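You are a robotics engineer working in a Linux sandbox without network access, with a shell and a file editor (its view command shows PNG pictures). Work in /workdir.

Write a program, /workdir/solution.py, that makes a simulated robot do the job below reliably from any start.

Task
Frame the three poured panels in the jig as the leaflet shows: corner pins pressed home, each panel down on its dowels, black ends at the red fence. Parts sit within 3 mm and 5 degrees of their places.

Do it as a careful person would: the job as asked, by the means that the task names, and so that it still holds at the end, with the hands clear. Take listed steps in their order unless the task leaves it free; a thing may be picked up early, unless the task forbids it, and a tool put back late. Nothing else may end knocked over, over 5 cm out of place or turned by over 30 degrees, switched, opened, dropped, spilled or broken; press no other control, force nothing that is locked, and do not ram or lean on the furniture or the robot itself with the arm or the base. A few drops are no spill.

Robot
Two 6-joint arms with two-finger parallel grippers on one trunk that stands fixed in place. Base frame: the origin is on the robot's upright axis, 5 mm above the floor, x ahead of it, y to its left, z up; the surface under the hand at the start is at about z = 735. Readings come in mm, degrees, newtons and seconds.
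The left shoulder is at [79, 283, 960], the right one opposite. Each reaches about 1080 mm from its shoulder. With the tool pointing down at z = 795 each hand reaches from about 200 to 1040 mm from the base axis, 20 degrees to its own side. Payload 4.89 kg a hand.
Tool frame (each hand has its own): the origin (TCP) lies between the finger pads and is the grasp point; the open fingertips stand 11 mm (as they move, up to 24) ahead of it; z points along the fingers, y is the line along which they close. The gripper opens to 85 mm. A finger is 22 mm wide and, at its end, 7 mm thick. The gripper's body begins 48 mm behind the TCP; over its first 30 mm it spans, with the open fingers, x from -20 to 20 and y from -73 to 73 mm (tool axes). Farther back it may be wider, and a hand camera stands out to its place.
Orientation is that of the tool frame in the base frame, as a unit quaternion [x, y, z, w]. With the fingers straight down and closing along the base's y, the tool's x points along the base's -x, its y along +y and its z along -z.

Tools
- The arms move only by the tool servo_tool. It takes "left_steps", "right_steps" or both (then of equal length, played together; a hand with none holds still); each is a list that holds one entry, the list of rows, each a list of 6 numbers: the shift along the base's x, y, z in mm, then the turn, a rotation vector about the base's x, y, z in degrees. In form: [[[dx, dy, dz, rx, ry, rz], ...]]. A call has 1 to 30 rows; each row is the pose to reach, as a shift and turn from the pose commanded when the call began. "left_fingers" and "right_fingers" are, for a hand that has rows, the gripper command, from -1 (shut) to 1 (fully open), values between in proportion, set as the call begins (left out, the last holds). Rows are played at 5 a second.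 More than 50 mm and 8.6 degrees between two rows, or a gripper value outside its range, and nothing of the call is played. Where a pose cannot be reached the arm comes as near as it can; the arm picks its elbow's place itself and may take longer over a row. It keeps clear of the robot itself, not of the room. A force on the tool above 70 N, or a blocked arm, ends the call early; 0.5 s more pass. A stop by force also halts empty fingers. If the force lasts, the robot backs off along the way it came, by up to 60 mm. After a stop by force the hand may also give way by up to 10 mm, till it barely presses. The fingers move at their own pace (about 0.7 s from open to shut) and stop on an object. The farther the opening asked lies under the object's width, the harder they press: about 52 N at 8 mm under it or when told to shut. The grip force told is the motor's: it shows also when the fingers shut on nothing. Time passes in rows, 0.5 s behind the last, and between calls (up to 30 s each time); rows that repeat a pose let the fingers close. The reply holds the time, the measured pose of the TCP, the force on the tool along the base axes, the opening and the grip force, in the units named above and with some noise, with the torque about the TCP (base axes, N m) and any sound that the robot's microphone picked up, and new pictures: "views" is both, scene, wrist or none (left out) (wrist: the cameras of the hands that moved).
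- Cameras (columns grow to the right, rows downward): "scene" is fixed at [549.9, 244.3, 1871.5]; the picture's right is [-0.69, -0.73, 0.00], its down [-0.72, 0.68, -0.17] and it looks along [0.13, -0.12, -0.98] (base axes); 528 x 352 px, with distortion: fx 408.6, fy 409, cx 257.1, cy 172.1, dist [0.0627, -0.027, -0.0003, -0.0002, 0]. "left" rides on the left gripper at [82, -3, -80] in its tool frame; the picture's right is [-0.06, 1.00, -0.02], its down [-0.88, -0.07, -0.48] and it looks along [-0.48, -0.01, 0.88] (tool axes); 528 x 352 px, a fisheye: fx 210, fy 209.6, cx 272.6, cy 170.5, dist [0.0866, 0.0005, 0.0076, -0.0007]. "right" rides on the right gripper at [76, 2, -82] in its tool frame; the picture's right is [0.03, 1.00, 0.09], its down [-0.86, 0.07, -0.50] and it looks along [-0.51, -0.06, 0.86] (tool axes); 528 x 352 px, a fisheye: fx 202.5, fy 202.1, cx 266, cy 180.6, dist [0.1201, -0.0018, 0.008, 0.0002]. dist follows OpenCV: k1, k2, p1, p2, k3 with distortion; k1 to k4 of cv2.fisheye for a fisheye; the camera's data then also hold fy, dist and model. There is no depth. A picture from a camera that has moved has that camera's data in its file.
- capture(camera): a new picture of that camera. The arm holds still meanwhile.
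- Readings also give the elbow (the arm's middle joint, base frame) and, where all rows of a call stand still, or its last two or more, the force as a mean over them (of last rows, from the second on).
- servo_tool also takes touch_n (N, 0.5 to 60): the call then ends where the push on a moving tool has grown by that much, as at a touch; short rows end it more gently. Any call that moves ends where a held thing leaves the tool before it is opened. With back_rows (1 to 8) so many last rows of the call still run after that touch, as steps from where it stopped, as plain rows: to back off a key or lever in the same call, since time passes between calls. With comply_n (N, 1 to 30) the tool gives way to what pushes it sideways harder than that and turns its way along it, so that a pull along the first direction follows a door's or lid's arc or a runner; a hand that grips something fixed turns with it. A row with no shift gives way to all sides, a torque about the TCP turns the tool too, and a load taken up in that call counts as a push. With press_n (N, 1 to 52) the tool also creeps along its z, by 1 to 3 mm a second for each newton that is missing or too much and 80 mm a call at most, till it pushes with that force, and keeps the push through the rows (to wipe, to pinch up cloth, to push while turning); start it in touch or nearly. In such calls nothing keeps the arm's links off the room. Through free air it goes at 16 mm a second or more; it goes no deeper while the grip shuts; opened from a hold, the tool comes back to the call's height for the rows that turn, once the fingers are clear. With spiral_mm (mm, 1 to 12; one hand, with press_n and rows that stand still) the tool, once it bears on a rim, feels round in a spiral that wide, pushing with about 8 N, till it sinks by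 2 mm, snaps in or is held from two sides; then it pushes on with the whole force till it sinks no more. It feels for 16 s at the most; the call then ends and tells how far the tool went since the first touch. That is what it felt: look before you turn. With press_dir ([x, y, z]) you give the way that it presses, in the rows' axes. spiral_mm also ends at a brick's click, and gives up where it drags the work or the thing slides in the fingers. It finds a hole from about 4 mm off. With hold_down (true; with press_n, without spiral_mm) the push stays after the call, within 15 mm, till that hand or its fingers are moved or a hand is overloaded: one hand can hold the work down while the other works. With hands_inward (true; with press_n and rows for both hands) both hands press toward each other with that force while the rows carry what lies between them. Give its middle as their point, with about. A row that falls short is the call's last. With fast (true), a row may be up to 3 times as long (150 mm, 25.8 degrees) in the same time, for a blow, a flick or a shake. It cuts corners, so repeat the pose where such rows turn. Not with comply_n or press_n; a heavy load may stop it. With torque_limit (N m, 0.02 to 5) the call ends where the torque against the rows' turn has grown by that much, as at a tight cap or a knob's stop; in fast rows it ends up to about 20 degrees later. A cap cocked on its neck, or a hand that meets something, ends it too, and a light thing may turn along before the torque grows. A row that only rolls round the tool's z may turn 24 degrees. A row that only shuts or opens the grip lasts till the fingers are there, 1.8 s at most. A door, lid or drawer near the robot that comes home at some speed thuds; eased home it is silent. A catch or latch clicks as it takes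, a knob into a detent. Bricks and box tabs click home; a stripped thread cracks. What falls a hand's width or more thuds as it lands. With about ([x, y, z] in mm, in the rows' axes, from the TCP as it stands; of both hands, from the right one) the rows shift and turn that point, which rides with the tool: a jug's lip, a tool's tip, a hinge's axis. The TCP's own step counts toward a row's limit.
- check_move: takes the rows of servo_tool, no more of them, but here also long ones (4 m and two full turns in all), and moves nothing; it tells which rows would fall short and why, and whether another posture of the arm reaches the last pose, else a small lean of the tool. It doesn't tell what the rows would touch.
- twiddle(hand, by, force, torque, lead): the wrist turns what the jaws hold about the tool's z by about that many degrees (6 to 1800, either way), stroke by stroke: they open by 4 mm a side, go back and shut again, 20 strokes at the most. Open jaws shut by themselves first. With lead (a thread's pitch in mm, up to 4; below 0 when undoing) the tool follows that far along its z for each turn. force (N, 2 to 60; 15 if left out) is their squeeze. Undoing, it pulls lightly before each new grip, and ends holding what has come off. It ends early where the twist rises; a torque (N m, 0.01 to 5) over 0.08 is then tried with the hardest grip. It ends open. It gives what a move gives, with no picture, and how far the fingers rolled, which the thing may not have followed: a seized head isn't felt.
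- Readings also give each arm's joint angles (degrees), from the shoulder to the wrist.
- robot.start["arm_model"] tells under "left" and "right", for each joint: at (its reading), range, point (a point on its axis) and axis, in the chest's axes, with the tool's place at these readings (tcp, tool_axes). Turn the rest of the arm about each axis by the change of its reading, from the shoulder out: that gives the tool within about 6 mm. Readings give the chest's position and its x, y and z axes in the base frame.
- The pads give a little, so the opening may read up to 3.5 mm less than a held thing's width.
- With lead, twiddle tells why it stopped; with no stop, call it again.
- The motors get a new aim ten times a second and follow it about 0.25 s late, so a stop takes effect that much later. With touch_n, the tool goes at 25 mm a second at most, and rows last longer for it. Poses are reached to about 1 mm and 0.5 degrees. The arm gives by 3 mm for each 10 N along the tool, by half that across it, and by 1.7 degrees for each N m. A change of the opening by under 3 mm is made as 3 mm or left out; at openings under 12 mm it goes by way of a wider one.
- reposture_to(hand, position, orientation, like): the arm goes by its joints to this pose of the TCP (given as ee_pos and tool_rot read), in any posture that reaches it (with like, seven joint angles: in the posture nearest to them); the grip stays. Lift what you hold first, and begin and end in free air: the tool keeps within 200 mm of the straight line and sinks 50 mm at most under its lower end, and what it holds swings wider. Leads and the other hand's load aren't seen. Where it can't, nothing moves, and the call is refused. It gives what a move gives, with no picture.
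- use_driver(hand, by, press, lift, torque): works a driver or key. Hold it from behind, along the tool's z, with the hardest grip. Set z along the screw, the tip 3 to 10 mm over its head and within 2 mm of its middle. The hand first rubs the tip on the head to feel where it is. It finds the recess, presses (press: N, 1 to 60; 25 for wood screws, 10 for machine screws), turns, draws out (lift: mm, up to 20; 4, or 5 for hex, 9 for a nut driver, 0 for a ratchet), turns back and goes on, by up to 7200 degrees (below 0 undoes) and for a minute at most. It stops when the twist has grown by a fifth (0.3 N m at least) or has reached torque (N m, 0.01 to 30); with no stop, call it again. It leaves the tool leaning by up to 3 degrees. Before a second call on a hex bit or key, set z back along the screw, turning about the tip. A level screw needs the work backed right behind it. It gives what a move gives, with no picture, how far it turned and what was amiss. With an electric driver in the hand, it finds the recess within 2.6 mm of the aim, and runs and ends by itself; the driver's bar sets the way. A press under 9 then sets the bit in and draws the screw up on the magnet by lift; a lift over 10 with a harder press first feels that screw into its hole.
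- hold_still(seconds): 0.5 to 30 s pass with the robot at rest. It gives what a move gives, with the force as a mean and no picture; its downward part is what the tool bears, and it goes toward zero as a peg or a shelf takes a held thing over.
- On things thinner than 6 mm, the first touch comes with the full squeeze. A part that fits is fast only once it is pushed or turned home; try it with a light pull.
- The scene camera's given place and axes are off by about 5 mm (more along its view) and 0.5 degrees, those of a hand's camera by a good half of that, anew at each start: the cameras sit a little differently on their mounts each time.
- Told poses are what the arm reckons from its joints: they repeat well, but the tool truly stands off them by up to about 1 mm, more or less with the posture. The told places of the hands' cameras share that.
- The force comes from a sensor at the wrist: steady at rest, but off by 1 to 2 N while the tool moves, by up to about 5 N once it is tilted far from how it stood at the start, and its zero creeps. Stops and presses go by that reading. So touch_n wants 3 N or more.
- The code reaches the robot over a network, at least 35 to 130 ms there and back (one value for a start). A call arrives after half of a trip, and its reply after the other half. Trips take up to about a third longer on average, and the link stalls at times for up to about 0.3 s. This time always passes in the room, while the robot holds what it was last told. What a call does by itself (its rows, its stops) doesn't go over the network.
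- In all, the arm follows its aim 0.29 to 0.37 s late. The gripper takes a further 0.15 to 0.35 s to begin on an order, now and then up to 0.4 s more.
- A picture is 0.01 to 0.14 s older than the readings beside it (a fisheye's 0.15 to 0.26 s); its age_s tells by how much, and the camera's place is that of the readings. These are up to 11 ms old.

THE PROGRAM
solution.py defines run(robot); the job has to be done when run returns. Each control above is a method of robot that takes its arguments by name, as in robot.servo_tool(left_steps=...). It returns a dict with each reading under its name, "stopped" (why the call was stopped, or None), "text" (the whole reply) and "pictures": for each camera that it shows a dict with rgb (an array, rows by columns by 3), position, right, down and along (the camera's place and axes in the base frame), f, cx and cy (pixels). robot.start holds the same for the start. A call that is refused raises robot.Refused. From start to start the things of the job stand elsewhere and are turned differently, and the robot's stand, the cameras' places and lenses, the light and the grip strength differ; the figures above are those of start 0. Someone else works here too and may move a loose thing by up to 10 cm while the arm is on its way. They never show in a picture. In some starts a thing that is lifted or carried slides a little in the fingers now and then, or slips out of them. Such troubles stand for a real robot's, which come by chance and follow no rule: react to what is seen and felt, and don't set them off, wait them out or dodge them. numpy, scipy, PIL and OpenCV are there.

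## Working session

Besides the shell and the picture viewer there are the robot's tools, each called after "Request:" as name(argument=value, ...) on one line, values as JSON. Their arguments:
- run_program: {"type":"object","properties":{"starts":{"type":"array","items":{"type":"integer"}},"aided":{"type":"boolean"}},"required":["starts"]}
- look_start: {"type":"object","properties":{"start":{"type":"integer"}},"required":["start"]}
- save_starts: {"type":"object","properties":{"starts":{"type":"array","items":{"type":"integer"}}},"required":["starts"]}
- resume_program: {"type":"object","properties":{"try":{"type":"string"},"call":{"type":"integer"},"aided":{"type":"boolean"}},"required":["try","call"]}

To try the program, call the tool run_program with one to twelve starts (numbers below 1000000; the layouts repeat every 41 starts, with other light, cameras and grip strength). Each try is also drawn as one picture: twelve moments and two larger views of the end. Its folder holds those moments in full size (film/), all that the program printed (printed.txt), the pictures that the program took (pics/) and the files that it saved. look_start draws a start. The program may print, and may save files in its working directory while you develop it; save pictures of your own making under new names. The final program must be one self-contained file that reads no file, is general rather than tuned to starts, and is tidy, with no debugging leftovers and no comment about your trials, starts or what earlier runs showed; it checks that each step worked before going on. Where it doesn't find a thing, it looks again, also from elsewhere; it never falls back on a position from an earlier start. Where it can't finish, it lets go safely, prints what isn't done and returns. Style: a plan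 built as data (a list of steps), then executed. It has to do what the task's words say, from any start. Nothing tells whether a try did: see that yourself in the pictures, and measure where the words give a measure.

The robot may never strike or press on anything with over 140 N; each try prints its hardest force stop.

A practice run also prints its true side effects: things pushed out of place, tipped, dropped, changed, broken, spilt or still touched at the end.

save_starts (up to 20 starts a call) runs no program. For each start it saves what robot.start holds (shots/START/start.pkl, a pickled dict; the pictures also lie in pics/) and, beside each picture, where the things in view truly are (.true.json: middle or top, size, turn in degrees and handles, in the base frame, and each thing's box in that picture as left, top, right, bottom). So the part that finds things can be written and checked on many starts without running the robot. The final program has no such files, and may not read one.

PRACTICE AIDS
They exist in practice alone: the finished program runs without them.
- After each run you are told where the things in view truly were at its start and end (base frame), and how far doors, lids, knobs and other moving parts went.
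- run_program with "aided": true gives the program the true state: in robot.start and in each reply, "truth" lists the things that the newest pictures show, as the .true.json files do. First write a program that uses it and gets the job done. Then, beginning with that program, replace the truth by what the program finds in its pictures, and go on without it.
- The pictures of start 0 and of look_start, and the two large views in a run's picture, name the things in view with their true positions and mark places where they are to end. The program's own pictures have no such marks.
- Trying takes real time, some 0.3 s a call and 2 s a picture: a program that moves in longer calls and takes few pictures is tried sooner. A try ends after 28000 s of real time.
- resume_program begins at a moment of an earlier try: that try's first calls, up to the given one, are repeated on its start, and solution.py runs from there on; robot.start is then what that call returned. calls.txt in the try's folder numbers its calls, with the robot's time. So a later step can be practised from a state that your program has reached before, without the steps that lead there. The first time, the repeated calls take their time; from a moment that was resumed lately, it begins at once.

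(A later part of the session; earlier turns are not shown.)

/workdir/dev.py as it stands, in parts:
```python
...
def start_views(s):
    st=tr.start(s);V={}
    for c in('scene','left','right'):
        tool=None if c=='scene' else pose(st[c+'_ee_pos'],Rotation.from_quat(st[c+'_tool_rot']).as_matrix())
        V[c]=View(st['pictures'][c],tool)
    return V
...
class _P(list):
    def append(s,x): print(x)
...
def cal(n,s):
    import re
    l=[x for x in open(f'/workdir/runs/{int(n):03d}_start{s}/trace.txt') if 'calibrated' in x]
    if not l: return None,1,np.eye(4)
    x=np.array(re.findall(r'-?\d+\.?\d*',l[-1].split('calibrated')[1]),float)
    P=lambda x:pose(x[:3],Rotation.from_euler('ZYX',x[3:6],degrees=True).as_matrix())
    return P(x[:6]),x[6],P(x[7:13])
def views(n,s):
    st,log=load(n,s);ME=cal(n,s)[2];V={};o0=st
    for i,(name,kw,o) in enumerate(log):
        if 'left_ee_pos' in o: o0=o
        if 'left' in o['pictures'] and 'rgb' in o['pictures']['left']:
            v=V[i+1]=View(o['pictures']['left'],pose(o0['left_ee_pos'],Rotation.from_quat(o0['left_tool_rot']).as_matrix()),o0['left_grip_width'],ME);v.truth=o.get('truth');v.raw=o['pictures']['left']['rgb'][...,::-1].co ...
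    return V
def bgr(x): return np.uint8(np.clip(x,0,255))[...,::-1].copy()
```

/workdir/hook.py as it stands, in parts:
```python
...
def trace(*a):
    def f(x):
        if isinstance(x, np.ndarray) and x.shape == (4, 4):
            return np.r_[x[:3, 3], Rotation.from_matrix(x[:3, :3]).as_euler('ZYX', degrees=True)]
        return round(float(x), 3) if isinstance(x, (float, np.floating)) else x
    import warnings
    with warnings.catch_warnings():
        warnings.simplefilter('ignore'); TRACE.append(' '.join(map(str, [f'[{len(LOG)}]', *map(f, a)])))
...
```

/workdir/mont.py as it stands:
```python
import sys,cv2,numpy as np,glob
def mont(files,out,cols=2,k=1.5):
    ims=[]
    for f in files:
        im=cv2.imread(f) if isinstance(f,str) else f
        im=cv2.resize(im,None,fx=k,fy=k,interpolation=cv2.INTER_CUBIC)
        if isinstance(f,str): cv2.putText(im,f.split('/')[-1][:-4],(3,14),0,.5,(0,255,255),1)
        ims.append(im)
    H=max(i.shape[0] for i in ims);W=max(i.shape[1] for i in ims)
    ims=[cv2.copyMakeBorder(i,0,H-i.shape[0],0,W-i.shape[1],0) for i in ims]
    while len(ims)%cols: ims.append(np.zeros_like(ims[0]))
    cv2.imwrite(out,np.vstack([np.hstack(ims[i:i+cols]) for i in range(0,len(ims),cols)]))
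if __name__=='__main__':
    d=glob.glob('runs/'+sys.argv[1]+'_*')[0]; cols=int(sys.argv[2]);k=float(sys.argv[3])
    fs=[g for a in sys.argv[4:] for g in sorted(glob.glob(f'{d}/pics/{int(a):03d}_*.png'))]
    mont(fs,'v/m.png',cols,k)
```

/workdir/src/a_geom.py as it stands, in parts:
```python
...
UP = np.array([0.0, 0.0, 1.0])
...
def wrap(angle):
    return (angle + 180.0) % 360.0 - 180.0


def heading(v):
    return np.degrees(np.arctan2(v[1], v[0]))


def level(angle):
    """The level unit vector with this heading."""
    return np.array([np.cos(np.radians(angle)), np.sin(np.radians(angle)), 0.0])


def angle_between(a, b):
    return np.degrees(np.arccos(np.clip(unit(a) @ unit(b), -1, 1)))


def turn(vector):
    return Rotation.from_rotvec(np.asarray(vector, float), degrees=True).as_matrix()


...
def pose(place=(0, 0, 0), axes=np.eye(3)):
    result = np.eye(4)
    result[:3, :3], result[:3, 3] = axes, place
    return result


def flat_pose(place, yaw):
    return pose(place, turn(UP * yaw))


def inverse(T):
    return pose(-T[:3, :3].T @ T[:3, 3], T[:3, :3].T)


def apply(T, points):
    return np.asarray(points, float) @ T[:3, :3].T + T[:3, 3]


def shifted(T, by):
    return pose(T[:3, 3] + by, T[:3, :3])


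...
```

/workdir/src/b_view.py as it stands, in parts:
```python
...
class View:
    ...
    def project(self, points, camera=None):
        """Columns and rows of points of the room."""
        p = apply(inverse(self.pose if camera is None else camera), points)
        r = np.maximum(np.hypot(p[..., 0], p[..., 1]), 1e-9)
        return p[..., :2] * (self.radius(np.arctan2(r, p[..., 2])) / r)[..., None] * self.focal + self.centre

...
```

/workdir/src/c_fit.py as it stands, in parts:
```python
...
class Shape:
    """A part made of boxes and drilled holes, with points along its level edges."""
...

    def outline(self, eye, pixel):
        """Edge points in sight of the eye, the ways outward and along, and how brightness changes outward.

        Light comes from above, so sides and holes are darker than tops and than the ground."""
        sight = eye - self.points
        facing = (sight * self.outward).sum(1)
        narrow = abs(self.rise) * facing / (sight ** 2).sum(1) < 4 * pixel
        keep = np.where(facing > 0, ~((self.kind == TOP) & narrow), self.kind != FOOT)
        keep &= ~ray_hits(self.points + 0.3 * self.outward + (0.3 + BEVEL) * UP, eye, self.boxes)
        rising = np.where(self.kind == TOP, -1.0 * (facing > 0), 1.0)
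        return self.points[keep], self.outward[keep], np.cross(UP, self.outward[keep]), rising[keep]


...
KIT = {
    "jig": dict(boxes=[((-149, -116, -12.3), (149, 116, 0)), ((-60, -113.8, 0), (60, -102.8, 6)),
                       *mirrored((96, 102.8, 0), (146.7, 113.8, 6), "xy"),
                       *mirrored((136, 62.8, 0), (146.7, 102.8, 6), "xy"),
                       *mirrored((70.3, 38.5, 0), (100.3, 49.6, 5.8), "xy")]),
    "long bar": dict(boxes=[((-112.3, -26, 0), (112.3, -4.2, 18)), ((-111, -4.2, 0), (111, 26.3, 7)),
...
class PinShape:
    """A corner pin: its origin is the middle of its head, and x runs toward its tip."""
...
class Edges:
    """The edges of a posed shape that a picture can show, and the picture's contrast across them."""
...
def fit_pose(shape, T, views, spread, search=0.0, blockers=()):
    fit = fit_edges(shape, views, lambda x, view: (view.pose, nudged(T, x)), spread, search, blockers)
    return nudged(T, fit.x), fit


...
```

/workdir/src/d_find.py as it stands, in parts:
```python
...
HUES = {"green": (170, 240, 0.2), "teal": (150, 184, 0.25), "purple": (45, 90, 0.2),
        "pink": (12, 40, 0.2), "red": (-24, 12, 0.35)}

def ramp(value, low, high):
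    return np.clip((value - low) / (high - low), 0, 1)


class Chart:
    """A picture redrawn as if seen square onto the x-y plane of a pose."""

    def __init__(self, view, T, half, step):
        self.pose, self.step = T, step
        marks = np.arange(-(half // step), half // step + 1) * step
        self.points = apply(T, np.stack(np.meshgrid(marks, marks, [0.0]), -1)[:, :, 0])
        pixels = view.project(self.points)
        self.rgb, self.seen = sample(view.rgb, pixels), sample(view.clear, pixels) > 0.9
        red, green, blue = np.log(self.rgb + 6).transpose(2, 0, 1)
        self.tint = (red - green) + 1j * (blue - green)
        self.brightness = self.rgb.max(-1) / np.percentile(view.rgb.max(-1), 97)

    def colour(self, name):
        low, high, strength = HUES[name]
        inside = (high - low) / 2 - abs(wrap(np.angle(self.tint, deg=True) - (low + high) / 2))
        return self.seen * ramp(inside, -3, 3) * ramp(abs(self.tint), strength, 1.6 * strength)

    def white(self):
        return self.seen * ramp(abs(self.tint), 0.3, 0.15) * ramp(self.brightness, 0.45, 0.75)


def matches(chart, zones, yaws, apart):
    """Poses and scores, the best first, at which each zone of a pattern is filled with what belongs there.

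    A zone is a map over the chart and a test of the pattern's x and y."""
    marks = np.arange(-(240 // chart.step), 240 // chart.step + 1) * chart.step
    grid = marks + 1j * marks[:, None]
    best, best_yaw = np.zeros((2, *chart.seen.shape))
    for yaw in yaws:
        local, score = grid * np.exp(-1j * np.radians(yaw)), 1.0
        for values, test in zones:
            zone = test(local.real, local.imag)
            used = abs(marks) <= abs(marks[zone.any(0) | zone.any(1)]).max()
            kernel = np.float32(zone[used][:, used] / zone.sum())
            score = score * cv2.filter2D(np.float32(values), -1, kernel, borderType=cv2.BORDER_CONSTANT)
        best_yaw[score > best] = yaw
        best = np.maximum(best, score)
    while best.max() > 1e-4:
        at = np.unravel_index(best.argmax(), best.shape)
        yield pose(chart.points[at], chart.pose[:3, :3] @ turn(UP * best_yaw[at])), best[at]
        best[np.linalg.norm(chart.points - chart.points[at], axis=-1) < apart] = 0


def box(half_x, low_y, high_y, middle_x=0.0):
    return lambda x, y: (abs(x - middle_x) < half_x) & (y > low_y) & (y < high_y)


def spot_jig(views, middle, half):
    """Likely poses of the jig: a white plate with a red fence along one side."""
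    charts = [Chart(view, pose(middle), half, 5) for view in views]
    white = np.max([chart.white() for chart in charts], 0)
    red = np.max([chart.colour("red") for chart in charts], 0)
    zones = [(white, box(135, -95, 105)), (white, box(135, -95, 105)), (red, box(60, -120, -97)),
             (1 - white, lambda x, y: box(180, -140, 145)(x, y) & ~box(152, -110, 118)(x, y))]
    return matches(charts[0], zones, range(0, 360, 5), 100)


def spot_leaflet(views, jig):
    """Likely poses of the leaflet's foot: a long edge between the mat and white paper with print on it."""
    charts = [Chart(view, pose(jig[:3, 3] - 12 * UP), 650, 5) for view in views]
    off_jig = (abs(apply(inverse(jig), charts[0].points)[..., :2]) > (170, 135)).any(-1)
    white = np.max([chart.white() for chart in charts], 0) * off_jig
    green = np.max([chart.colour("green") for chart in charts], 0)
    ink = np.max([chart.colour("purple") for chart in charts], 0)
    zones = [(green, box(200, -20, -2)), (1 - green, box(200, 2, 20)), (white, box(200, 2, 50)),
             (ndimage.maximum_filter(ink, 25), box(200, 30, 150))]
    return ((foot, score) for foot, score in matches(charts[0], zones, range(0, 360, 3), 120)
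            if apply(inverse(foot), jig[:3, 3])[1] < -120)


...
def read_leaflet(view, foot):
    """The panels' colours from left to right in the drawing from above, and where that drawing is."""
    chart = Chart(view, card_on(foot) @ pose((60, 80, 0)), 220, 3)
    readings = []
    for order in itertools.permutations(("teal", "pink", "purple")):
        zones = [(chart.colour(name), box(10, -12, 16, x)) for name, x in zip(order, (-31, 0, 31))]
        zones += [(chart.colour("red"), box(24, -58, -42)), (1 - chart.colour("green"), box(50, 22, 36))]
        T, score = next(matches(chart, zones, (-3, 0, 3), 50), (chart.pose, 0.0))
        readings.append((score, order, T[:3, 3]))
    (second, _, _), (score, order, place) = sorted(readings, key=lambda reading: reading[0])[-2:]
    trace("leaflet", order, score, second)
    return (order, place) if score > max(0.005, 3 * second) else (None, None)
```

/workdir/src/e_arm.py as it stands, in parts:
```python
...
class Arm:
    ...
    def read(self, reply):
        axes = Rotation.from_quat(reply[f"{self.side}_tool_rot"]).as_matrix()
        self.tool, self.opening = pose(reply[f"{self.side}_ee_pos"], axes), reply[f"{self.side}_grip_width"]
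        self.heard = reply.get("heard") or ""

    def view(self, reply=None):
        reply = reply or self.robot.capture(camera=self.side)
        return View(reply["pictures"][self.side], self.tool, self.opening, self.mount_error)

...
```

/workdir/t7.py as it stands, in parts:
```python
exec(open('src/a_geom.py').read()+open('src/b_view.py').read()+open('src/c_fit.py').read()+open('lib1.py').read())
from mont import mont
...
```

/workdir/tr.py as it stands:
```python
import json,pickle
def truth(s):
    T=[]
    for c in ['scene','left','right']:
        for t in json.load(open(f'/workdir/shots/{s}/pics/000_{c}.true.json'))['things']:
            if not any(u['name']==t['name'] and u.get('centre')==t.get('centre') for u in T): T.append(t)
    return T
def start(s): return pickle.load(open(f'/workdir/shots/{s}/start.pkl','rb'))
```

View /workdir/v/m.png

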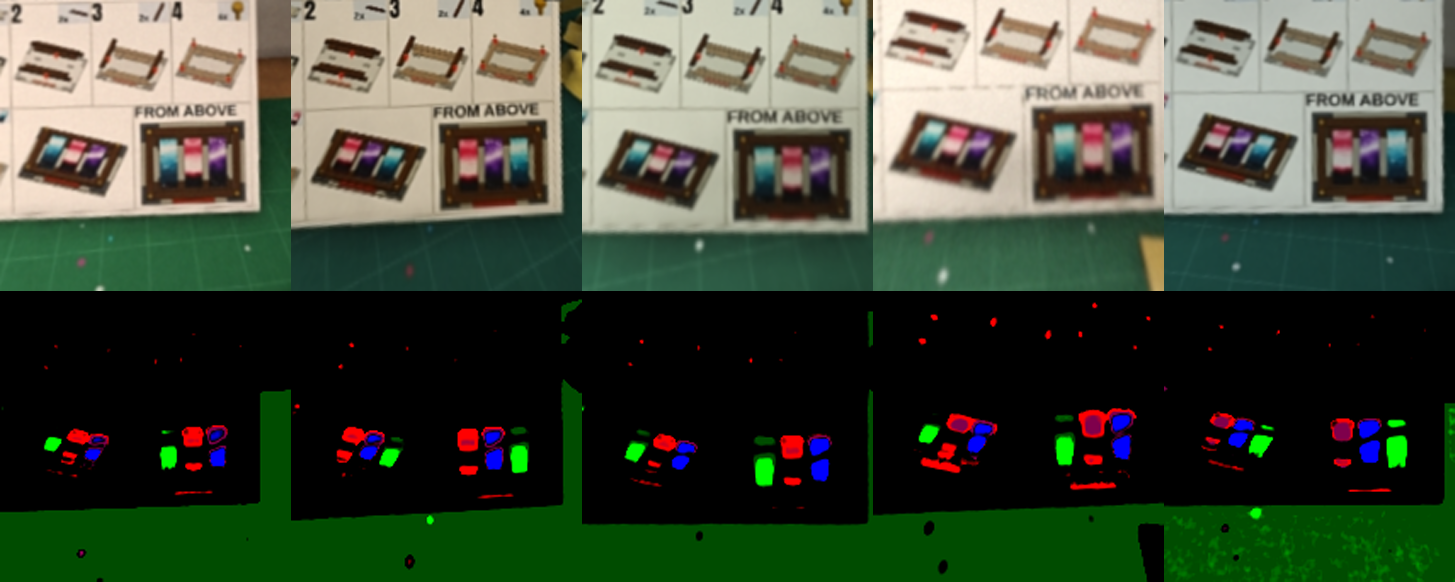

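```bash
cd /workdir && python3 - <<'E'
s=open('src/d_find.py').read()
a=s.index("    readings = []\n"); b=s.index("        T, score = next(matches(chart, zones, (-3")
s=s[:a]+'''    paper = chart.seen & (chart.brightness >= np.percentile(chart.brightness, 80))
    chart.tint -= np.median(chart.tint[paper].real) + 1j * np.median(chart.tint[paper].imag)
    dark = ramp(chart.brightness / np.median(chart.brightness[paper]), 0.75, 0.5) * (1 - chart.colour("green"))
    readings = []
    for order in itertools.permutations(PANEL_COLOURS):
        zones = [(chart.colour(name), box(9, -18, 26, x)) for name, x in zip(order, (-31, 0, 31))]
        zones += [(dark, box(58, 30, 44)), (dark, box(58, -44, -30))]
'''+s[b:]
s=s.replace('"pink": (12, 40, 0.2), "red": (-24, 12, 0.35)}','"pink": (-8, 40, 0.2), "red": (-24, 12, 0.35)}\nPANEL_COLOURS = ("teal", "pink", "purple")').replace('max(0.005, 3 * second)','max(0.04, 3 * second)').replace("pose((60, 80, 0)), 220, 3)","pose((80, 130, 0)), 210, 3)")
a=s.index("    zones = [(white, box(135"); b=s.index("    return matches(charts[0], zones, range(0, 360, 5)")
s=s[:a]+'''    green = np.max([chart.colour("green") for chart in charts], 0)
    zones = [(white, box(135, -95, 105)), (white, box(135, -95, 105)), (red, box(60, -120, -97)),
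             (green, lambda x, y: box(175, -135, 140)(x, y) & ~box(148, -110, 115)(x, y))]
'''+s[b:]
open('src/d_find.py','w').write(s)
E
cat > t9.py <<'E'
from dev import *
import re
for s in (1,2,5,8,13,20,21,29,36):
    l=[x for x in open(f'runs/010_start{s}/trace.txt') if '] foot' in x][0];x=np.array(re.findall(r'-?\d+\.?\d*',l),float)
    foot=flat_pose(x[1:4],x[4]);o,p=read_leaflet(views(10,s)[int(x[0])+2],foot);print('    ',apply(inverse(foot),p))
r=[]
for s in range(41):
    T=tr.truth(s);V=start_views(s)
    j=[t for t in T if 'jig' in t['name']][0]
    (a,sa),(b,sb)=itertools.islice(spot_jig([V['scene'],V['left']],np.array([600,200,747]),750),2)
    r.append((s,int(np.linalg.norm(a[:2,3]-j['centre'][:2])),round(wrap(heading(a[:3,0])-j['yaw'])),round(float(sa),2),round(float(sb),2)))
print(r)
ims=[]
for s in(2,13,20):
    V=views(10,s);k=list(V)
    ims+=[V[i].raw[:260] for i in(k[-14],k[-10],k[-8])]
mont(ims,'v/m.png',3,1)
E
python3 t9.py
```

```text
[0] leaflet ('teal', 'pink', 'purple') 0.237 0.001
     [116.    30.5   52.83]
[0] leaflet ('teal', 'pink', 'purple') 0.381 0.001
     [149.    24.5   42.44]
[0] leaflet ('pink', 'purple', 'teal') 0.482 0.0
     [128.    29.    50.23]
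[0] leaflet ('teal', 'pink', 'purple') 0.393 0.001
     [137.    26.    45.03]
[0] leaflet ('teal', 'pink', 'purple') 0.385 0.001
     [149.    39.5   68.42]
[0] leaflet ('teal', 'pink', 'purple') 0.347 0.004
     [119.    32.    55.43]
[0] leaflet ('purple', 'pink', 'teal') 0.495 0.001
     [137.    38.    65.82]
[0] leaflet ('pink', 'purple', 'teal') 0.382 0.001
     [137.    33.5   58.02]
[0] leaflet ('pink', 'purple', 'teal') 0.378 0.001
     [131.    35.    60.62]
[(0, 5, -2, 0.46, 0.08), (1, 1, -2, 0.78, 0.16), (2, 1, 5, 0.3, 0.08), (3, 10, 5, 0.41, 0.06), (4, 8, -1, 0.45, 0.1), (5, 5, 1, 0.34, 0.06), (6, 8, -2, 0.6, 0.07), (7, 9, 3, 0.45, 0.07), (8, 13, 1, 0.44, 0.05), (9, 7, 1, 0.38, 0.05), (10, 10, 2, 0.47, 0.12), (11, 10, -5, 0.6, 0.05), (12, 12, 2, 0.53, 0.09), (13, 10, 9, 0.36, 0.11), (14, 13, -3, 0.42, 0.06), (15, 7, 1, 0.44, 0.21), (16, 8, 5, 0.48, 0.04), (17, 10, -1, 0.43, 0.06), (18, 2, 0, 0.74, 0.11), (19, 3, -1, 0.79, 0.09), (20, 2, -1, 0.47, 0.08), (21, 8, 1, 0.43, 0.06), (22, 7, 0, 0.77, 0.09), (23, 5, 2, 0.5, 0.11), (24, 11, 5, 0.36, 0.04), (25, 6, -1, 0.49, 0.05), (26, 6, 5, 0.37, 0.06), (27, 353, 78, 0.04, 0.04), (28, 6, -2, 0.4, 0.06), (29, 6, -1, 0.51, 0.08), (30, 8, -4, 0.58, 0.09), (31, 9, 0, 0.49, 0.07), (32, 7, -3, 0.21, 0.05), (33, 6, 1, 0.47, 0.06), (34, 10, -3, 0.57, 0.09), (35, 5, -1, 0.52, 0.1), (36, 8, 0, 0.53, 0.05), (37, 17, 1, 0.45, 0.08), (38, 11, 4, 0.64, 0.06), (39, 7, 1, 0.48, 0.07), (40, 5, 0, 0.49, 0.08)]
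```

View /workdir/v/m.png

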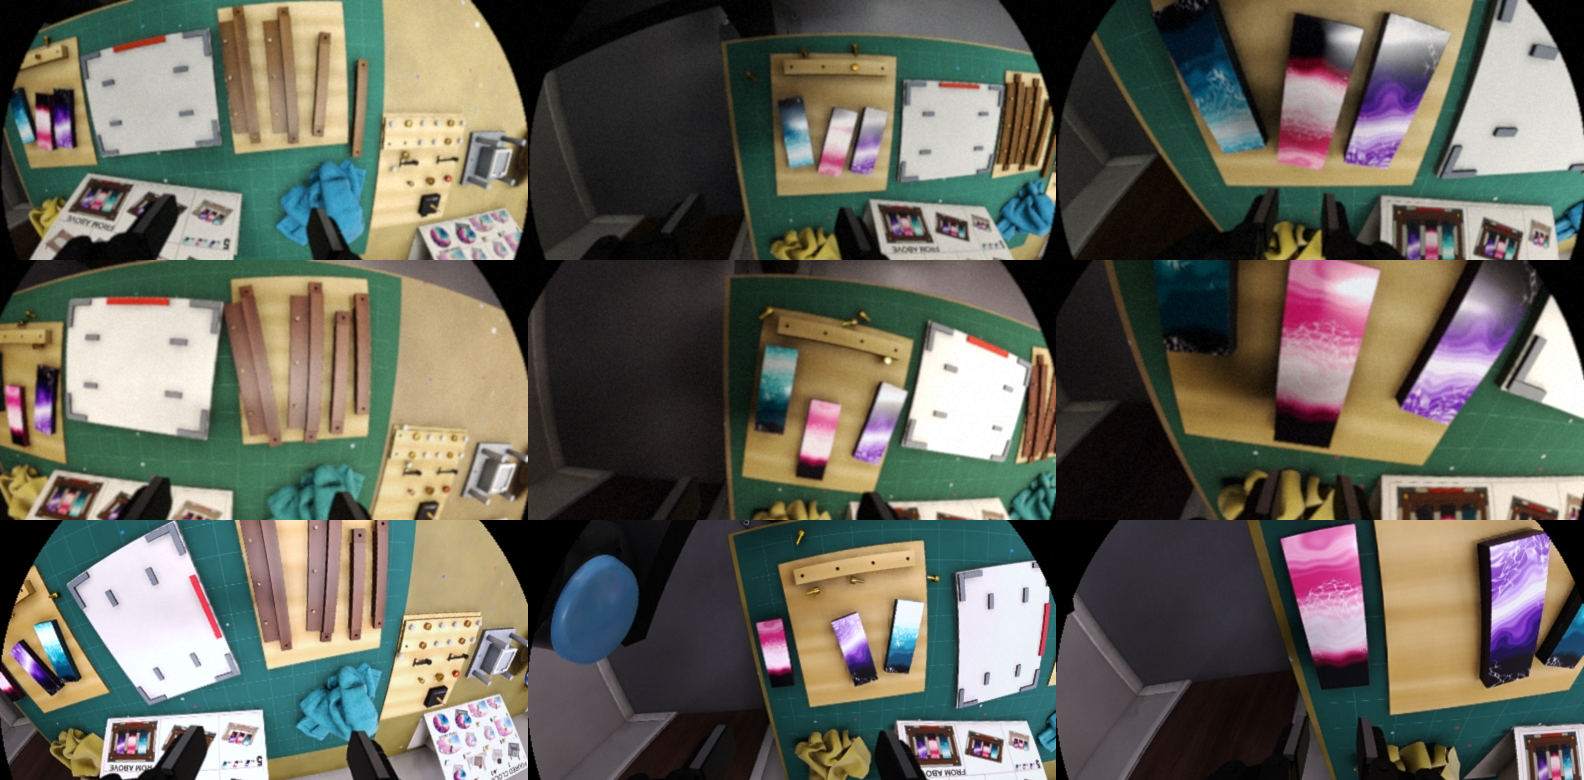

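```bash
cd /workdir && cat > t9.py <<'E'
from dev import *
rows=[[],[],[],[],[]]
for s in(2,13,20,29,21,36):
    V=views(10,s);k=list(V);J,sc,ME=cal(10,s);z=J[2,3]-12*sc
    T=[t for v in V.values() for t in v.truth]
    bb=[t for t in T if t['name']=='frame bar board'][0];pb=[t for t in T if t['name']=='panel board'][0]
    c=Chart(V[k[-13]],flat_pose([*bb['centre'][:2],z+20],bb['yaw']),200,1.6)
    rows[0].append(bgr(c.rgb))
    a=np.angle(c.tint,deg=True);rows[1].append(cv2.applyColorMap(np.uint8(255*ramp(a,-90,0)),cv2.COLORMAP_JET))
    c=Chart(V[k[-10]],flat_pose([*pb['centre'][:2],z+10],pb['yaw']),200,1.6)
    rows[2].append(bgr(c.rgb))
    rows[3].append(cv2.applyColorMap(np.uint8(255*ramp(-c.tint.imag,0,1.5)),cv2.COLORMAP_JET))
mont(sum(rows,[]),'v/m.png',6,1)
E
python3 t9.py
```

```text
(no output)
```

View /workdir/v/m.png

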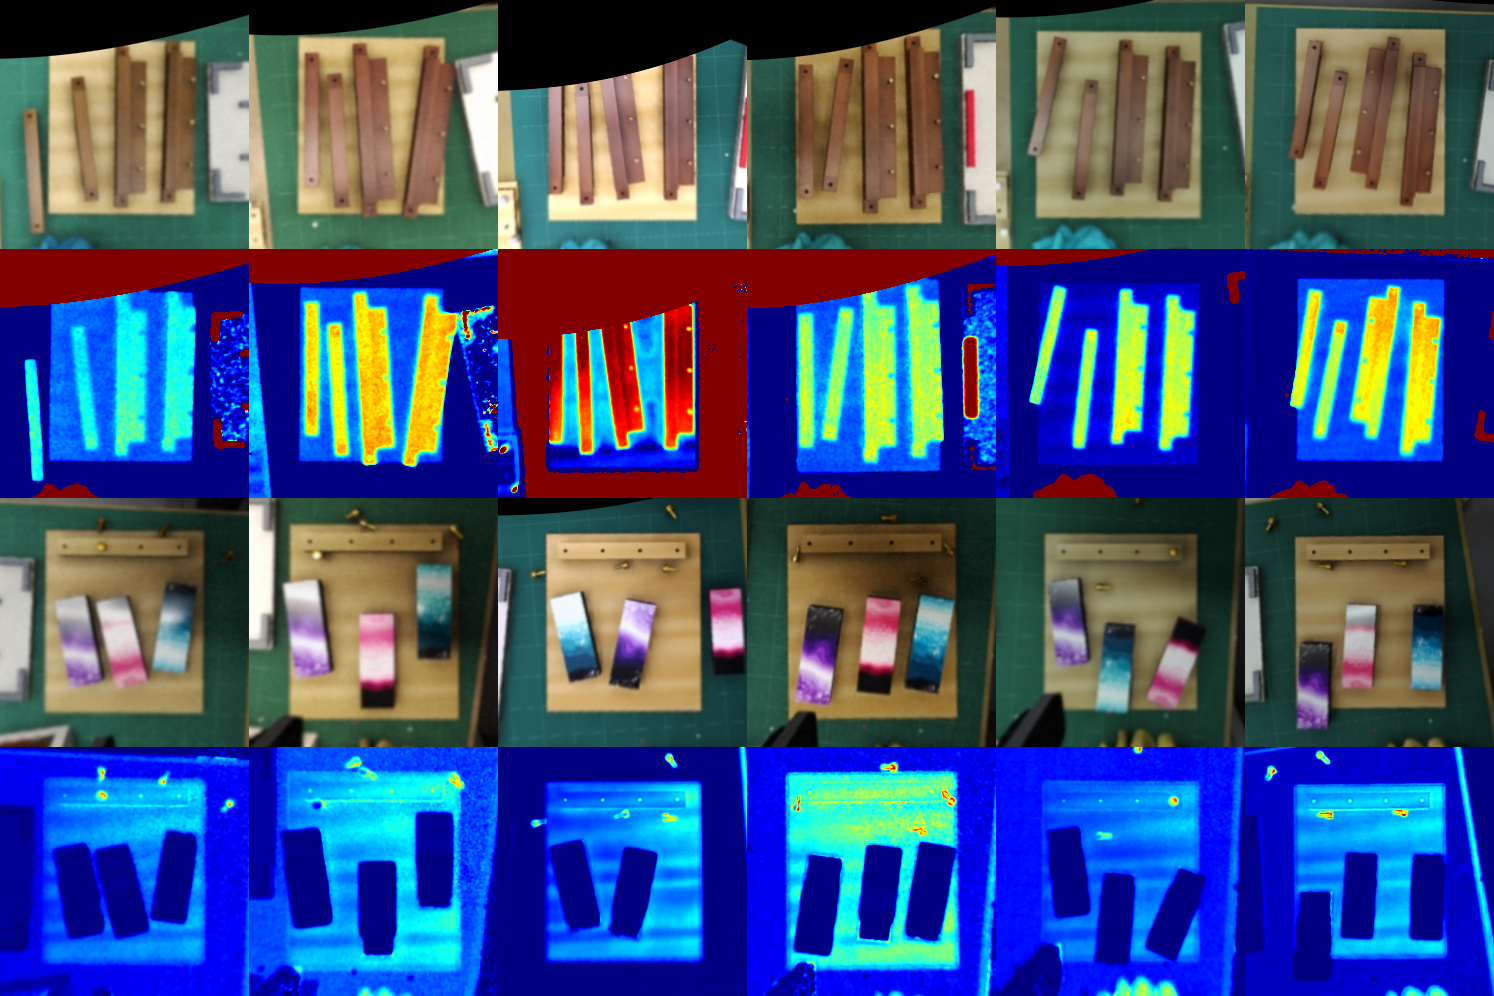

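```bash
cd /workdir && python3 - <<'E'
s=open('src/d_find.py').read()
s=s.replace('''def matches(chart, zones, yaws, apart):
    """Poses and scores, the best first, at which each zone of a pattern is filled with what belongs there.

    A zone is a map over the chart and a test of the pattern's x and y."""''','''def matches(chart, zones, yaws, apart, rate=lambda means: means.prod(0)):
    """Poses and scores of a pattern on the chart, the best first.

    The pattern's zones are each a map over the chart and a test of x and y; rate scores their means."""''')
s=s.replace('''        local, score = grid * np.exp(-1j * np.radians(yaw)), 1.0
''','''        local, means = grid * np.exp(-1j * np.radians(yaw)), []
''').replace('''            score = score * cv2.filter2D(np.float32(values), -1, kernel, borderType=cv2.BORDER_CONSTANT)
''','''            means.append(cv2.filter2D(np.float32(values), -1, kernel, borderType=cv2.BORDER_CONSTANT))
        score = rate(np.array(means))
''')
s=s.replace('"red": (-24, 12, 0.35)}','"red": (-24, 12, 0.35), "wood": (-100, -4, 0.1)}')
s=s.replace('''0.45, 0.75)

''','''0.45, 0.75)

    def brown(self):
        """Grows with how red and dark wood is: the bars stand out from the pale boards."""
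        redness = ramp(np.angle(self.tint, deg=True), -85, -25)
        darkness = ramp(self.rgb[..., 1] / self.peak, 0.9, 0.3)
        warm = np.maximum(self.colour("wood"), self.seen * (self.tint.real > 0.1 + 4 * abs(self.tint.imag)))
        return warm * (0.7 * redness + 0.3 * darkness)

    def painted(self):
        """What is neither wood nor mat."""
        mat, lightness = self.colour("green") > 0.5, np.log(self.brightness + 0.03)
        if not mat.any():
            return self.seen * (1 - self.colour("wood"))
        odd = np.hypot(abs(self.tint - median(self.tint[mat])) / 0.3, (lightness - np.median(lightness[mat])) / 0.7)
        return self.seen * ramp(odd, 0.7, 1.2) * (1 - self.colour("wood"))

    def brass(self):
        """How much yellower than their surroundings small spots are."""
        yellow = cv2.GaussianBlur(np.float32(self.tint.real / 2 - self.tint.imag), (0, 0), 1.5 / self.step)
        yellow, reach = np.maximum(yellow, 0), int(30 / self.step)
        strokes = [cv2.ellipse(np.zeros((2 * reach + 1,) * 2, np.uint8), (reach, reach), (reach, 0), angle, 0, 360, 1)
                   for angle in range(0, 180, 10)]
        ground = np.max([cv2.morphologyEx(yellow, cv2.MORPH_OPEN, stroke) for stroke in strokes], 0)
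        return self.seen * ramp(yellow - ground, 0.03, 0.35)

    def on_mat(self):
        green = ndimage.binary_opening(self.colour("green") > 0.5, iterations=2)
        hull = np.zeros(green.shape, np.uint8)
        if green.any():
            cv2.fillConvexPoly(hull, cv2.convexHull(cv2.findNonZero(np.uint8(green))), 1)
        return hull

''')
s=s.replace('''        self.brightness = self.rgb.max(-1) / np.percentile(view.rgb.max(-1), 97)
''','''        self.peak = np.percentile(view.rgb.max(-1), 97) + 1
        self.brightness = self.rgb.max(-1) / self.peak
''').replace("np.median(chart.tint[paper].real) + 1j * np.median(chart.tint[paper].imag)","median(chart.tint[paper])")
s=s.replace('''class Chart:''','''def median(tints):
    return np.median(tints.real) + 1j * np.median(tints.imag)


class Chart:''')
s+='''

def spot_blocks(views, kind, shape, middle, half):
    """Likely poses of bars or panels lying at the height of middle: patches that stand out on all four sides."""
    rise = 0.75 * shape.high[2]
    charts = [Chart(view, pose(middle + rise * UP), half + shape.high[0], 2.5) for view in views]
    seen = np.sum([chart.seen for chart in charts], 0)
    values = np.sum([chart.painted() if kind == "panel" else chart.brown() for chart in charts], 0) / (seen + 1e-6)
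    (length, width), body = shape.high[:2], shape.boxes[0, 1, 0]
    tests = [lambda x, y: shape.covers(x, y), box(body, width + 3, width + 11), box(body, -width - 11, -width - 3),
             box(5, -width, width, length + 8), box(5, -width, width, -length - 8)]
    found = matches(charts[0], [(values, test) for test in tests], range(0, 360 if kind == "long bar" else 180, 3),
                    width + 12, lambda means: np.maximum(means[0] - means[1:], 0).prod(0) ** 0.25)
    return ((shifted(T, -rise * UP), score) for T, score in found)


def spot_pins(views, middle, half):
    """Likely places of pins at about the height of middle."""
    charts = [Chart(view, pose(middle), half + 30, 2) for view in views]
    brass = np.array([cv2.GaussianBlur(chart.brass(), (0, 0), 1.2) for chart in charts])
    values = (brass.max(0) + brass.mean(0)) / 2
    if half > 150:
        values *= np.max([chart.on_mat() for chart in charts], 0)
    return matches(charts[0], [(values, lambda x, y: np.hypot(x, y) < 8)], [0], 19)
'''
open('src/d_find.py','w').write(s)
s=open('src/c_fit.py').read()
s=s.replace('''    def outline(self, eye, pixel):
        """Edge points''','''    def covers(self, x, y):
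        return np.any([(x > low[0]) & (x <= high[0]) & (y > low[1]) & (y <= high[1]) for low, high in self.boxes], 0)

    def outline(self, eye, pixel):
        """Edge points''')
open('src/c_fit.py','w').write(s)
E
cat > t9.py <<'E'
from dev import *
for s in(2,13,20,29,21,36):
    V=views(10,s);k=list(V);J,sc,ME=cal(10,s);z=J[2,3]-12*sc
    T={(t['name'],*t['centre']):t for v in V.values() for t in v.truth}.values()
    for kind,name,idx in(('long bar','long',(-14,-13)),('short bar','short',(-14,-13)),('short bar','short',(-11,-10)),('panel','poured',(-11,-10)),('pin','corner',(-11,-10))):
        vs=[V[k[i]] for i in idx];b=[t for t in T if t['name']==('frame bar board' if idx[0]==-14 else 'panel board')][0];mid=np.array([*b['centre'][:2],z+6]);t0=time.time()
        g=spot_pins(vs,mid+6*UP,260) if kind=='pin' else spot_blocks(vs,kind,Shape(**KIT[kind],scale=sc),mid,230)
        C=np.array([t['centre'][:2] for t in T if name in t['name']])
        print(s,kind,' '.join(f"{sc_:.2f}@{np.linalg.norm(C-X[:2,3],axis=1).min():.0f}" for X,sc_ in itertools.islice(g,8)),round(time.time()-t0,1))
E
python3 t9.py
```

```text
2 long bar 0.45@11 0.39@3 0.29@28 0.25@311 0.22@296 0.22@50 0.21@78 0.19@65 2.1
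2 short bar 0.46@4 0.43@369 0.43@322 0.42@345 0.42@400 0.28@396 0.27@383 0.26@25 0.8
2 short bar 0.50@483 0.49@543 0.48@523 0.46@503 0.36@525 0.35@900 0.34@941 0.32@463 0.9
2 panel 0.97@2 0.96@2 0.95@4 0.59@301 0.58@201 0.45@247 0.43@266 0.42@291 0.7
2 pin 0.89@2 0.76@3 0.63@1 0.61@9 0.44@409 0.29@391 0.29@413 0.25@18 0.1
13 long bar 0.70@2 0.63@2 0.37@81 0.35@42 0.35@326 0.33@342 0.32@38 0.29@38 2.0
13 short bar 0.49@1 0.43@2 0.39@413 0.39@385 0.39@361 0.36@338 0.32@438 0.31@26 0.8
13 short bar 0.39@684 0.37@647 0.33@671 0.33@656 0.32@558 0.31@638 0.31@535 0.30@896 0.9
13 panel 0.92@5 0.89@2 0.88@4 0.49@306 0.45@58 0.45@248 0.44@291 0.43@286 0.7
13 pin 0.77@5 0.71@2 0.67@3 0.60@198 0.47@378 0.45@379 0.42@364 0.37@326 0.1
20 long bar 0.66@25 0.53@12 0.52@35 0.49@2 0.35@63 0.30@47 0.28@46 0.28@44 1.9
20 short bar 0.70@12 0.58@2 0.44@52 0.41@162 0.36@12 0.32@39 0.30@24 0.29@154 0.8
20 short bar 0.50@529 0.48@643 0.47@551 0.47@579 0.45@613 0.43@631 0.38@599 0.32@979 0.9
20 panel 0.98@2 0.98@1 0.48@1 0.48@249 0.44@204 0.43@223 0.37@232 0.35@263 0.7
20 pin 0.81@4 0.75@3 0.66@7 0.56@387 0.51@386 0.45@361 0.44@46 0.41@343 0.1
29 long bar 0.56@6 0.48@11 0.32@36 0.30@29 0.29@45 0.25@107 0.23@53 0.21@71 2.1
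29 short bar 0.46@215 0.46@213 0.46@214 0.46@216 0.42@1 0.34@3 0.30@26 0.26@215 0.8
29 short bar 0.45@976 0.45@538 0.43@597 0.41@575 0.41@665 0.40@922 0.39@554 0.38@951 0.9
29 panel 0.97@3 0.94@4 0.93@4 0.51@226 0.42@193 0.41@299 0.41@201 0.40@222 0.7
29 pin 0.78@5 0.70@6 0.70@7 0.59@3 0.39@15 0.36@158 0.33@141 0.33@305 0.1
21 long bar 0.61@4 0.50@5 0.33@36 0.32@40 0.30@132 0.28@145 0.28@94 0.26@75 2.1
21 short bar 0.53@3 0.50@1 0.35@38 0.26@149 0.25@20 0.25@61 0.25@164 0.24@23 0.8
21 short bar 0.43@472 0.43@471 0.43@471 0.43@472 0.38@523 0.36@565 0.34@544 0.33@586 0.9
21 panel 0.94@2 0.91@2 0.83@1 0.58@215 0.51@46 0.46@261 0.45@247 0.45@171 0.7
21 pin 0.88@4 0.83@4 0.77@3 0.68@3 0.50@318 0.47@206 0.42@322 0.41@308 0.1
36 long bar 0.61@0 0.58@7 0.36@37 0.34@112 0.33@37 0.31@32 0.27@74 0.26@43 2.0
36 short bar 0.57@2 0.45@1 0.33@22 0.29@25 0.28@421 0.28@400 0.28@378 0.28@357 0.8
36 short bar 0.40@443 0.40@420 0.40@399 0.40@377 0.30@645 0.30@726 0.29@551 0.29@968 0.9
36 panel 0.97@3 0.86@3 0.85@3 0.47@183 0.47@45 0.40@212 0.38@167 0.35@38 0.6
36 pin 0.84@6 0.81@6 0.77@4 0.72@2 0.70@385 0.68@362 0.56@343 0.50@362 0.1
```

```bash
cd /workdir && python3 - <<'E'
s=open('src/d_find.py').read()
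s=s.replace('''    found = matches(charts[0], [(values, test) for test in tests], range(0, 360 if kind == "long bar" else 180, 3),
                    width + 12, lambda means: np.maximum(means[0] - means[1:], 0).prod(0) ** 0.25)
''','''    allowed = searched(charts, half)
    found = matches(charts[0], [(values, test) for test in tests], range(0, 360 if kind == "long bar" else 180, 3),
                    width + 12, lambda means: allowed * np.maximum(means[0] - means[1:], 0).prod(0) ** 0.25)
''')
s=s.replace('''    if half > 150:
        values *= np.max([chart.on_mat() for chart in charts], 0)
    return matches(charts[0], [(values, lambda x, y: np.hypot(x, y) < 8)], [0], 19)
''','''    zones = [(values, lambda x, y: np.hypot(x, y) < 8), (values, lambda x, y: abs(np.hypot(x, y) - 35) < 15)]
    return matches(charts[0], zones, [0], 19, lambda means: searched(charts, half) * (means[0] - 1.5 * means[1]))
''')
s=s.replace('''def spot_blocks(''','''def searched(charts, half):
    """Where to search: the charts' middle, and in a wide search only on the mat."""
    near = (abs(charts[0].points - charts[0].pose[:3, 3]) <= half).all(-1)
    return near & np.any([chart.on_mat() for chart in charts], 0) if half > 150 else near


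def spot_blocks(''').replace("half + 30, 2)","half + 50, 2)")
open('src/d_find.py','w').write(s)
E
cat >> dev.py <<'E'
def true_pose(t,sc):
    n=t['name'];c=np.array(t['centre'])
    if 'corner' in n: return c
    return flat_pose(c-UP*9*sc,t['yaw']+(90 if 'poured' in n else 0))
E
cat > t9.py <<'E'
from dev import *
for s in(2,13,20,29,21,36):
    V=views(10,s);k=list(V);J,sc,ME=cal(10,s);z=J[2,3]-12*sc
    T=list({(t['name'],*t['centre']):t for v in V.values() for t in v.truth}.values())
    for kind,name,idx in(('long bar','long',(-14,-13)),('short bar','short',(-14,-13)),('short bar','short',(-11,-10)),('panel','poured',(-11,-10))):
        vs=[V[k[i]] for i in idx];b=[t for t in T if t['name']==('frame bar board' if idx[0]==-14 else 'panel board')][0];mid=np.array([*b['centre'][:2],z+6]);t0=time.time()
        sh=Shape(**KIT[kind],scale=sc);out=[]
        for X,score in itertools.islice(spot_blocks(vs,kind,sh,mid,230),5):
            Y,f=fit_pose(sh,X,vs,[12,8,4,4,6,2],8)
            t=min((t for t in T if name in t['name']),key=lambda t:np.linalg.norm(t['centre']-Y[:3,3]));e=apply(inverse(true_pose(t,sc)),Y[:3,3])
            out.append(f"{score:.2f}/{f.support:.2f}@"+(str(e.round(1)) if np.linalg.norm(e)<20 else f"{np.linalg.norm(e):.0f}"))
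        print(s,kind,*out,round(time.time()-t0,1))
E
python3 t9.py
```

```text
2 long bar 0.45/0.74@[-1.5 -1.1  0. ] 0.39/0.77@[-0.9 -0.  -0.7] 0.29/0.66@25 0.22/0.16@46 0.21/0.39@66 2.5
2 short bar 0.46/0.40@[ 0.3 12.1  1.7] 0.43/0.44@330 0.26/0.42@26 0.25/0.78@[-0.2 -1.2 -0. ] 0.23/0.30@26 1.0
2 short bar 0.50/0.29@487 0.49/0.35@549 0.48/0.34@513 0.46/0.34@513 0.27/0.28@575 1.0
2 panel 0.97/0.80@[-0.4  1.8  0.6] 0.96/0.61@[0.1 1.4 0.7] 0.95/0.84@[ 0.4  0.6 -0.4] 0.47/0.42@187 0.40/0.17@40 0.8
13 long bar 0.70/0.73@[-0.5 -1.1  0.3] 0.63/0.65@[ 0.2 -0.3 -0.7] 0.37/0.37@77 0.35/0.18@42 0.32/0.16@29 2.3
13 short bar 0.49/0.75@[-0.  -0.2  0.9] 0.43/0.59@[-0.1  0.6  0.2] 0.31/0.55@25 0.27/0.12@152 0.26/0.19@157 1.0
13 short bar 0.37/0.39@657 0.32/0.39@563 0.29/0.28@617 0.25/0.09@576 0.24/0.19@749 1.1
13 panel 0.92/0.55@[ 0.2  0.4 -0.4] 0.89/0.80@[-0.3 -0.8  0.4] 0.88/0.97@[-1.   0.4 -1.1] 0.45/0.35@54 0.43/0.10@222 0.8
20 long bar 0.66/0.52@27 0.53/0.79@[-2.9  0.3 -2.3] 0.52/0.45@24 0.49/0.91@[-2.9 -0.  -2.5] 0.35/0.13@59 2.2
20 short bar 0.70/0.96@[-2.8 -1.2 -5. ] 0.58/0.85@[-2.4 -0.1 -3.6] 0.44/0.75@48 0.41/0.42@171 0.36/0.96@[-2.6 -1.2 -5. ] 1.0
20 short bar 0.23/0.14@613 0.22/0.43@557 0.21/0.27@635 0.20/0.15@875 0.19/0.15@627 1.0
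20 panel 0.98/0.97@[-0.6  0.7 -1.3] 0.98/0.88@[-0.8  0.8 -0.9] 0.48/0.70@[-1.1  0.6 -0.1] 0.35/0.38@42 0.34/0.13@48 0.8
29 long bar 0.56/0.83@[-0.7 -0.9 -2.9] 0.48/0.81@[-0.2  0.4 -3.3] 0.32/0.70@45 0.30/0.69@23 0.29/0.59@44 2.4
29 short bar 0.46/0.46@212 0.46/0.41@209 0.46/0.40@210 0.46/0.43@215 0.42/0.85@[ 0.2 -1.3 -3.7] 1.0
29 short bar 0.43/0.24@606 0.39/0.34@589 0.37/0.43@541 0.36/0.33@619 0.32/0.42@557 1.0
29 panel 0.97/0.91@[-1.  -1.6 -0.7] 0.94/0.79@[-0.6  0.3 -1.8] 0.93/0.93@[ 0.2  1.  -1.5] 0.40/0.17@202 0.39/0.13@212 0.8
21 long bar 0.61/0.83@[ 0.7 -0.7  0.5] 0.50/0.81@[0.7 0.5 0.2] 0.33/0.15@41 0.32/0.18@45 0.30/0.28@130 2.2
21 short bar 0.53/0.91@[-0.2 -0.8  2. ] 0.50/0.75@[ 0.6 -0.7  0.2] 0.35/0.61@28 0.26/0.30@152 0.25/0.69@[12.6 -1.   2.6] 1.0
21 short bar 0.43/0.51@478 0.38/0.38@532 0.37/0.46@476 0.35/0.28@577 0.34/0.39@551 1.0
21 panel 0.94/0.88@[-0.5 -1.1  1. ] 0.91/0.89@[-0.4  0.1  0.3] 0.83/0.80@[-0.1  0.2  0.4] 0.55/0.29@181 0.51/0.37@44 0.8
36 long bar 0.61/0.94@[ 0.1  1.1 -0.6] 0.58/0.88@[ 0.1 -1.4 -0.2] 0.36/0.59@39 0.34/0.37@97 0.33/0.18@35 2.2
36 short bar 0.57/0.93@[-0.3 -2.   0.2] 0.45/0.91@[0.2 1.6 0.7] 0.33/0.62@21 0.29/0.70@[ 8.1 -2.   0.1] 0.26/0.51@52 0.9
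36 short bar 0.30/0.30@644 0.30/0.37@716 0.26/0.31@639 0.21/0.16@459 0.19/0.30@640 1.0
36 panel 0.97/0.74@[-0.6 -1.2 -0.5] 0.86/0.90@[-0.9 -1.3  0.5] 0.85/0.85@[-0.7 -1.  -0.3] 0.47/0.39@35 0.35/0.15@26 0.8
```

```bash
cd /workdir && cat > t9.py <<'E'
from dev import *
ims=[]
for s in(2,13,20,29,21,36):
    V=views(10,s);k=list(V);J,sc,ME=cal(10,s);z=J[2,3]-12*sc;sh=PinShape(sc)
    for i in(-8,-6,-4,-2):
        vs=[V[k[i]],V[k[i+1]]]
        tg=apply(vs[1].tool,(80,0,-80)+160*turn([0,-7,0])[:,2])
        P=[t for t in vs[1].truth if 'corner' in t['name'] and np.linalg.norm((t['centre']-tg)[:2])<45]
        if not P: continue
        t0=time.time();t=min(P,key=lambda t:np.linalg.norm(t['centre']-tg))
        c=[(*next(spot_pins(vs,np.array([*t['centre'][:2],z+h]),20)),h) for h in(7,13,20,28,36,45)]
        X,score,h=max(c,key=lambda c:c[1])
        R=[]
        for yaw in range(0,360,30): R.append(fit_pose(sh,flat_pose(X[:3,3]-4*level(yaw),yaw),vs,[5,5,20,4,.1,10],4))
        for p in(90,-90): R.append(fit_pose(sh,pose(X[:3,3]+p/30*UP,turn([0,p,0])),vs,[5,5,3,5,.1,3],5))
        R.sort(key=lambda r:-r[1].support);Y=R[0][0]
        other=[r[1].support for r in R if angle_between(r[0][:3,0],Y[:3,0])>25][0]
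        print(s,f"h {t['centre'][2]-z:.0f}/{h} sc {score:.2f} sup {R[0][1].support:.2f} {other:.2f}",(apply(Y,(7.8*sc,0,0))-t['centre']).round(1),'tilt',t['tilt'],round(angle_between(Y[:3,0],-UP)),'yaw',round(wrap(heading(Y[:3,0])-t['yaw'])),round(time.time()-t0,1))
        for v in vs:
            p=v.project(np.array(t['centre'])).round().astype(int);im=cv2.resize(cv2.getRectSubPix(v.raw,(45,45),tuple(map(float,p))),None,fx=3,fy=3,interpolation=cv2.INTER_CUBIC)
            for q in Edges(v,v.pose,sh,Y,2,[]).at: cv2.circle(im,tuple(((q-p+22.5)*3-.5).round().astype(int).tolist()),0,(255,255,0),-1)
            ims.append(im)
mont(ims,'v/m.png',12,1)
E
python3 t9.py
```

```text
2 h 7/7 sc 0.53 sup 0.62 0.55 [-7.6 -0.1 -6.6] tilt 96 2 yaw 77 0.6
2 h 20/20 sc 0.73 sup 0.79 0.71 [ 0.4  0.8 15.1] tilt 0 178 yaw 91 0.6
2 h 12/7 sc 0.73 sup 0.67 0.40 [ 0.4  0.8 -1.6] tilt 90 84 yaw 88 0.6
13 h 18/28 sc 0.77 sup 0.49 0.49 [ 0.4 -0.1 -0.8] tilt 0 4 yaw 82 0.6
13 h 5/7 sc 0.83 sup 0.33 0.30 [-2.9 -7.3 -5.2] tilt 75 2 yaw 158 0.6
13 h 12/13 sc 0.60 sup 0.30 0.27 [-10.1  16.5   3.5] tilt 90 93 yaw 14 0.6
20 h 8/7 sc 0.38 sup 0.65 0.48 [ 7.2  4.  -7.9] tilt 95 4 yaw 105 0.6
20 h 12/7 sc 0.73 sup 0.44 0.24 [ 1.7 -2.  -3.3] tilt 90 104 yaw 100 0.6
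20 h 7/7 sc 0.71 sup 0.67 0.66 [ 1.3 -0.3  0.2] tilt 90 88 yaw 4 0.6
29 h 13/7 sc 0.80 sup 0.79 0.58 [-0.1 -0.9 -1. ] tilt 90 90 yaw -1 0.6
29 h 7/13 sc 0.64 sup 0.46 0.33 [ 3.9 -0.6  4.9] tilt 90 101 yaw 9 0.6
29 h 13/7 sc 0.77 sup 0.58 0.38 [-1.2 -1.5 -3.1] tilt 90 89 yaw 0 0.6
21 h 6/13 sc 0.80 sup 0.62 0.54 [-1.4  7.1 -5.7] tilt 90 1 yaw -172 0.6
21 h 11/7 sc 0.71 sup 0.67 0.53 [-0.5  6.8 -8.3] tilt 90 2 yaw -89 0.6
21 h 6/7 sc 0.78 sup 0.60 0.45 [ 5.7  2.4 -6.5] tilt 90 1 yaw 98 0.6
36 h 5/7 sc 0.75 sup 0.54 0.51 [-7.3  1.7 -6. ] tilt 90 2 yaw -19 0.6
36 h 11/7 sc 0.71 sup 0.42 0.33 [ 0.8 -1.4 -4.2] tilt 90 91 yaw 6 0.6
36 h 5/7 sc 0.76 sup 0.67 0.64 [-0.2  5.9 -5. ] tilt 90 1 yaw 35 0.6
```

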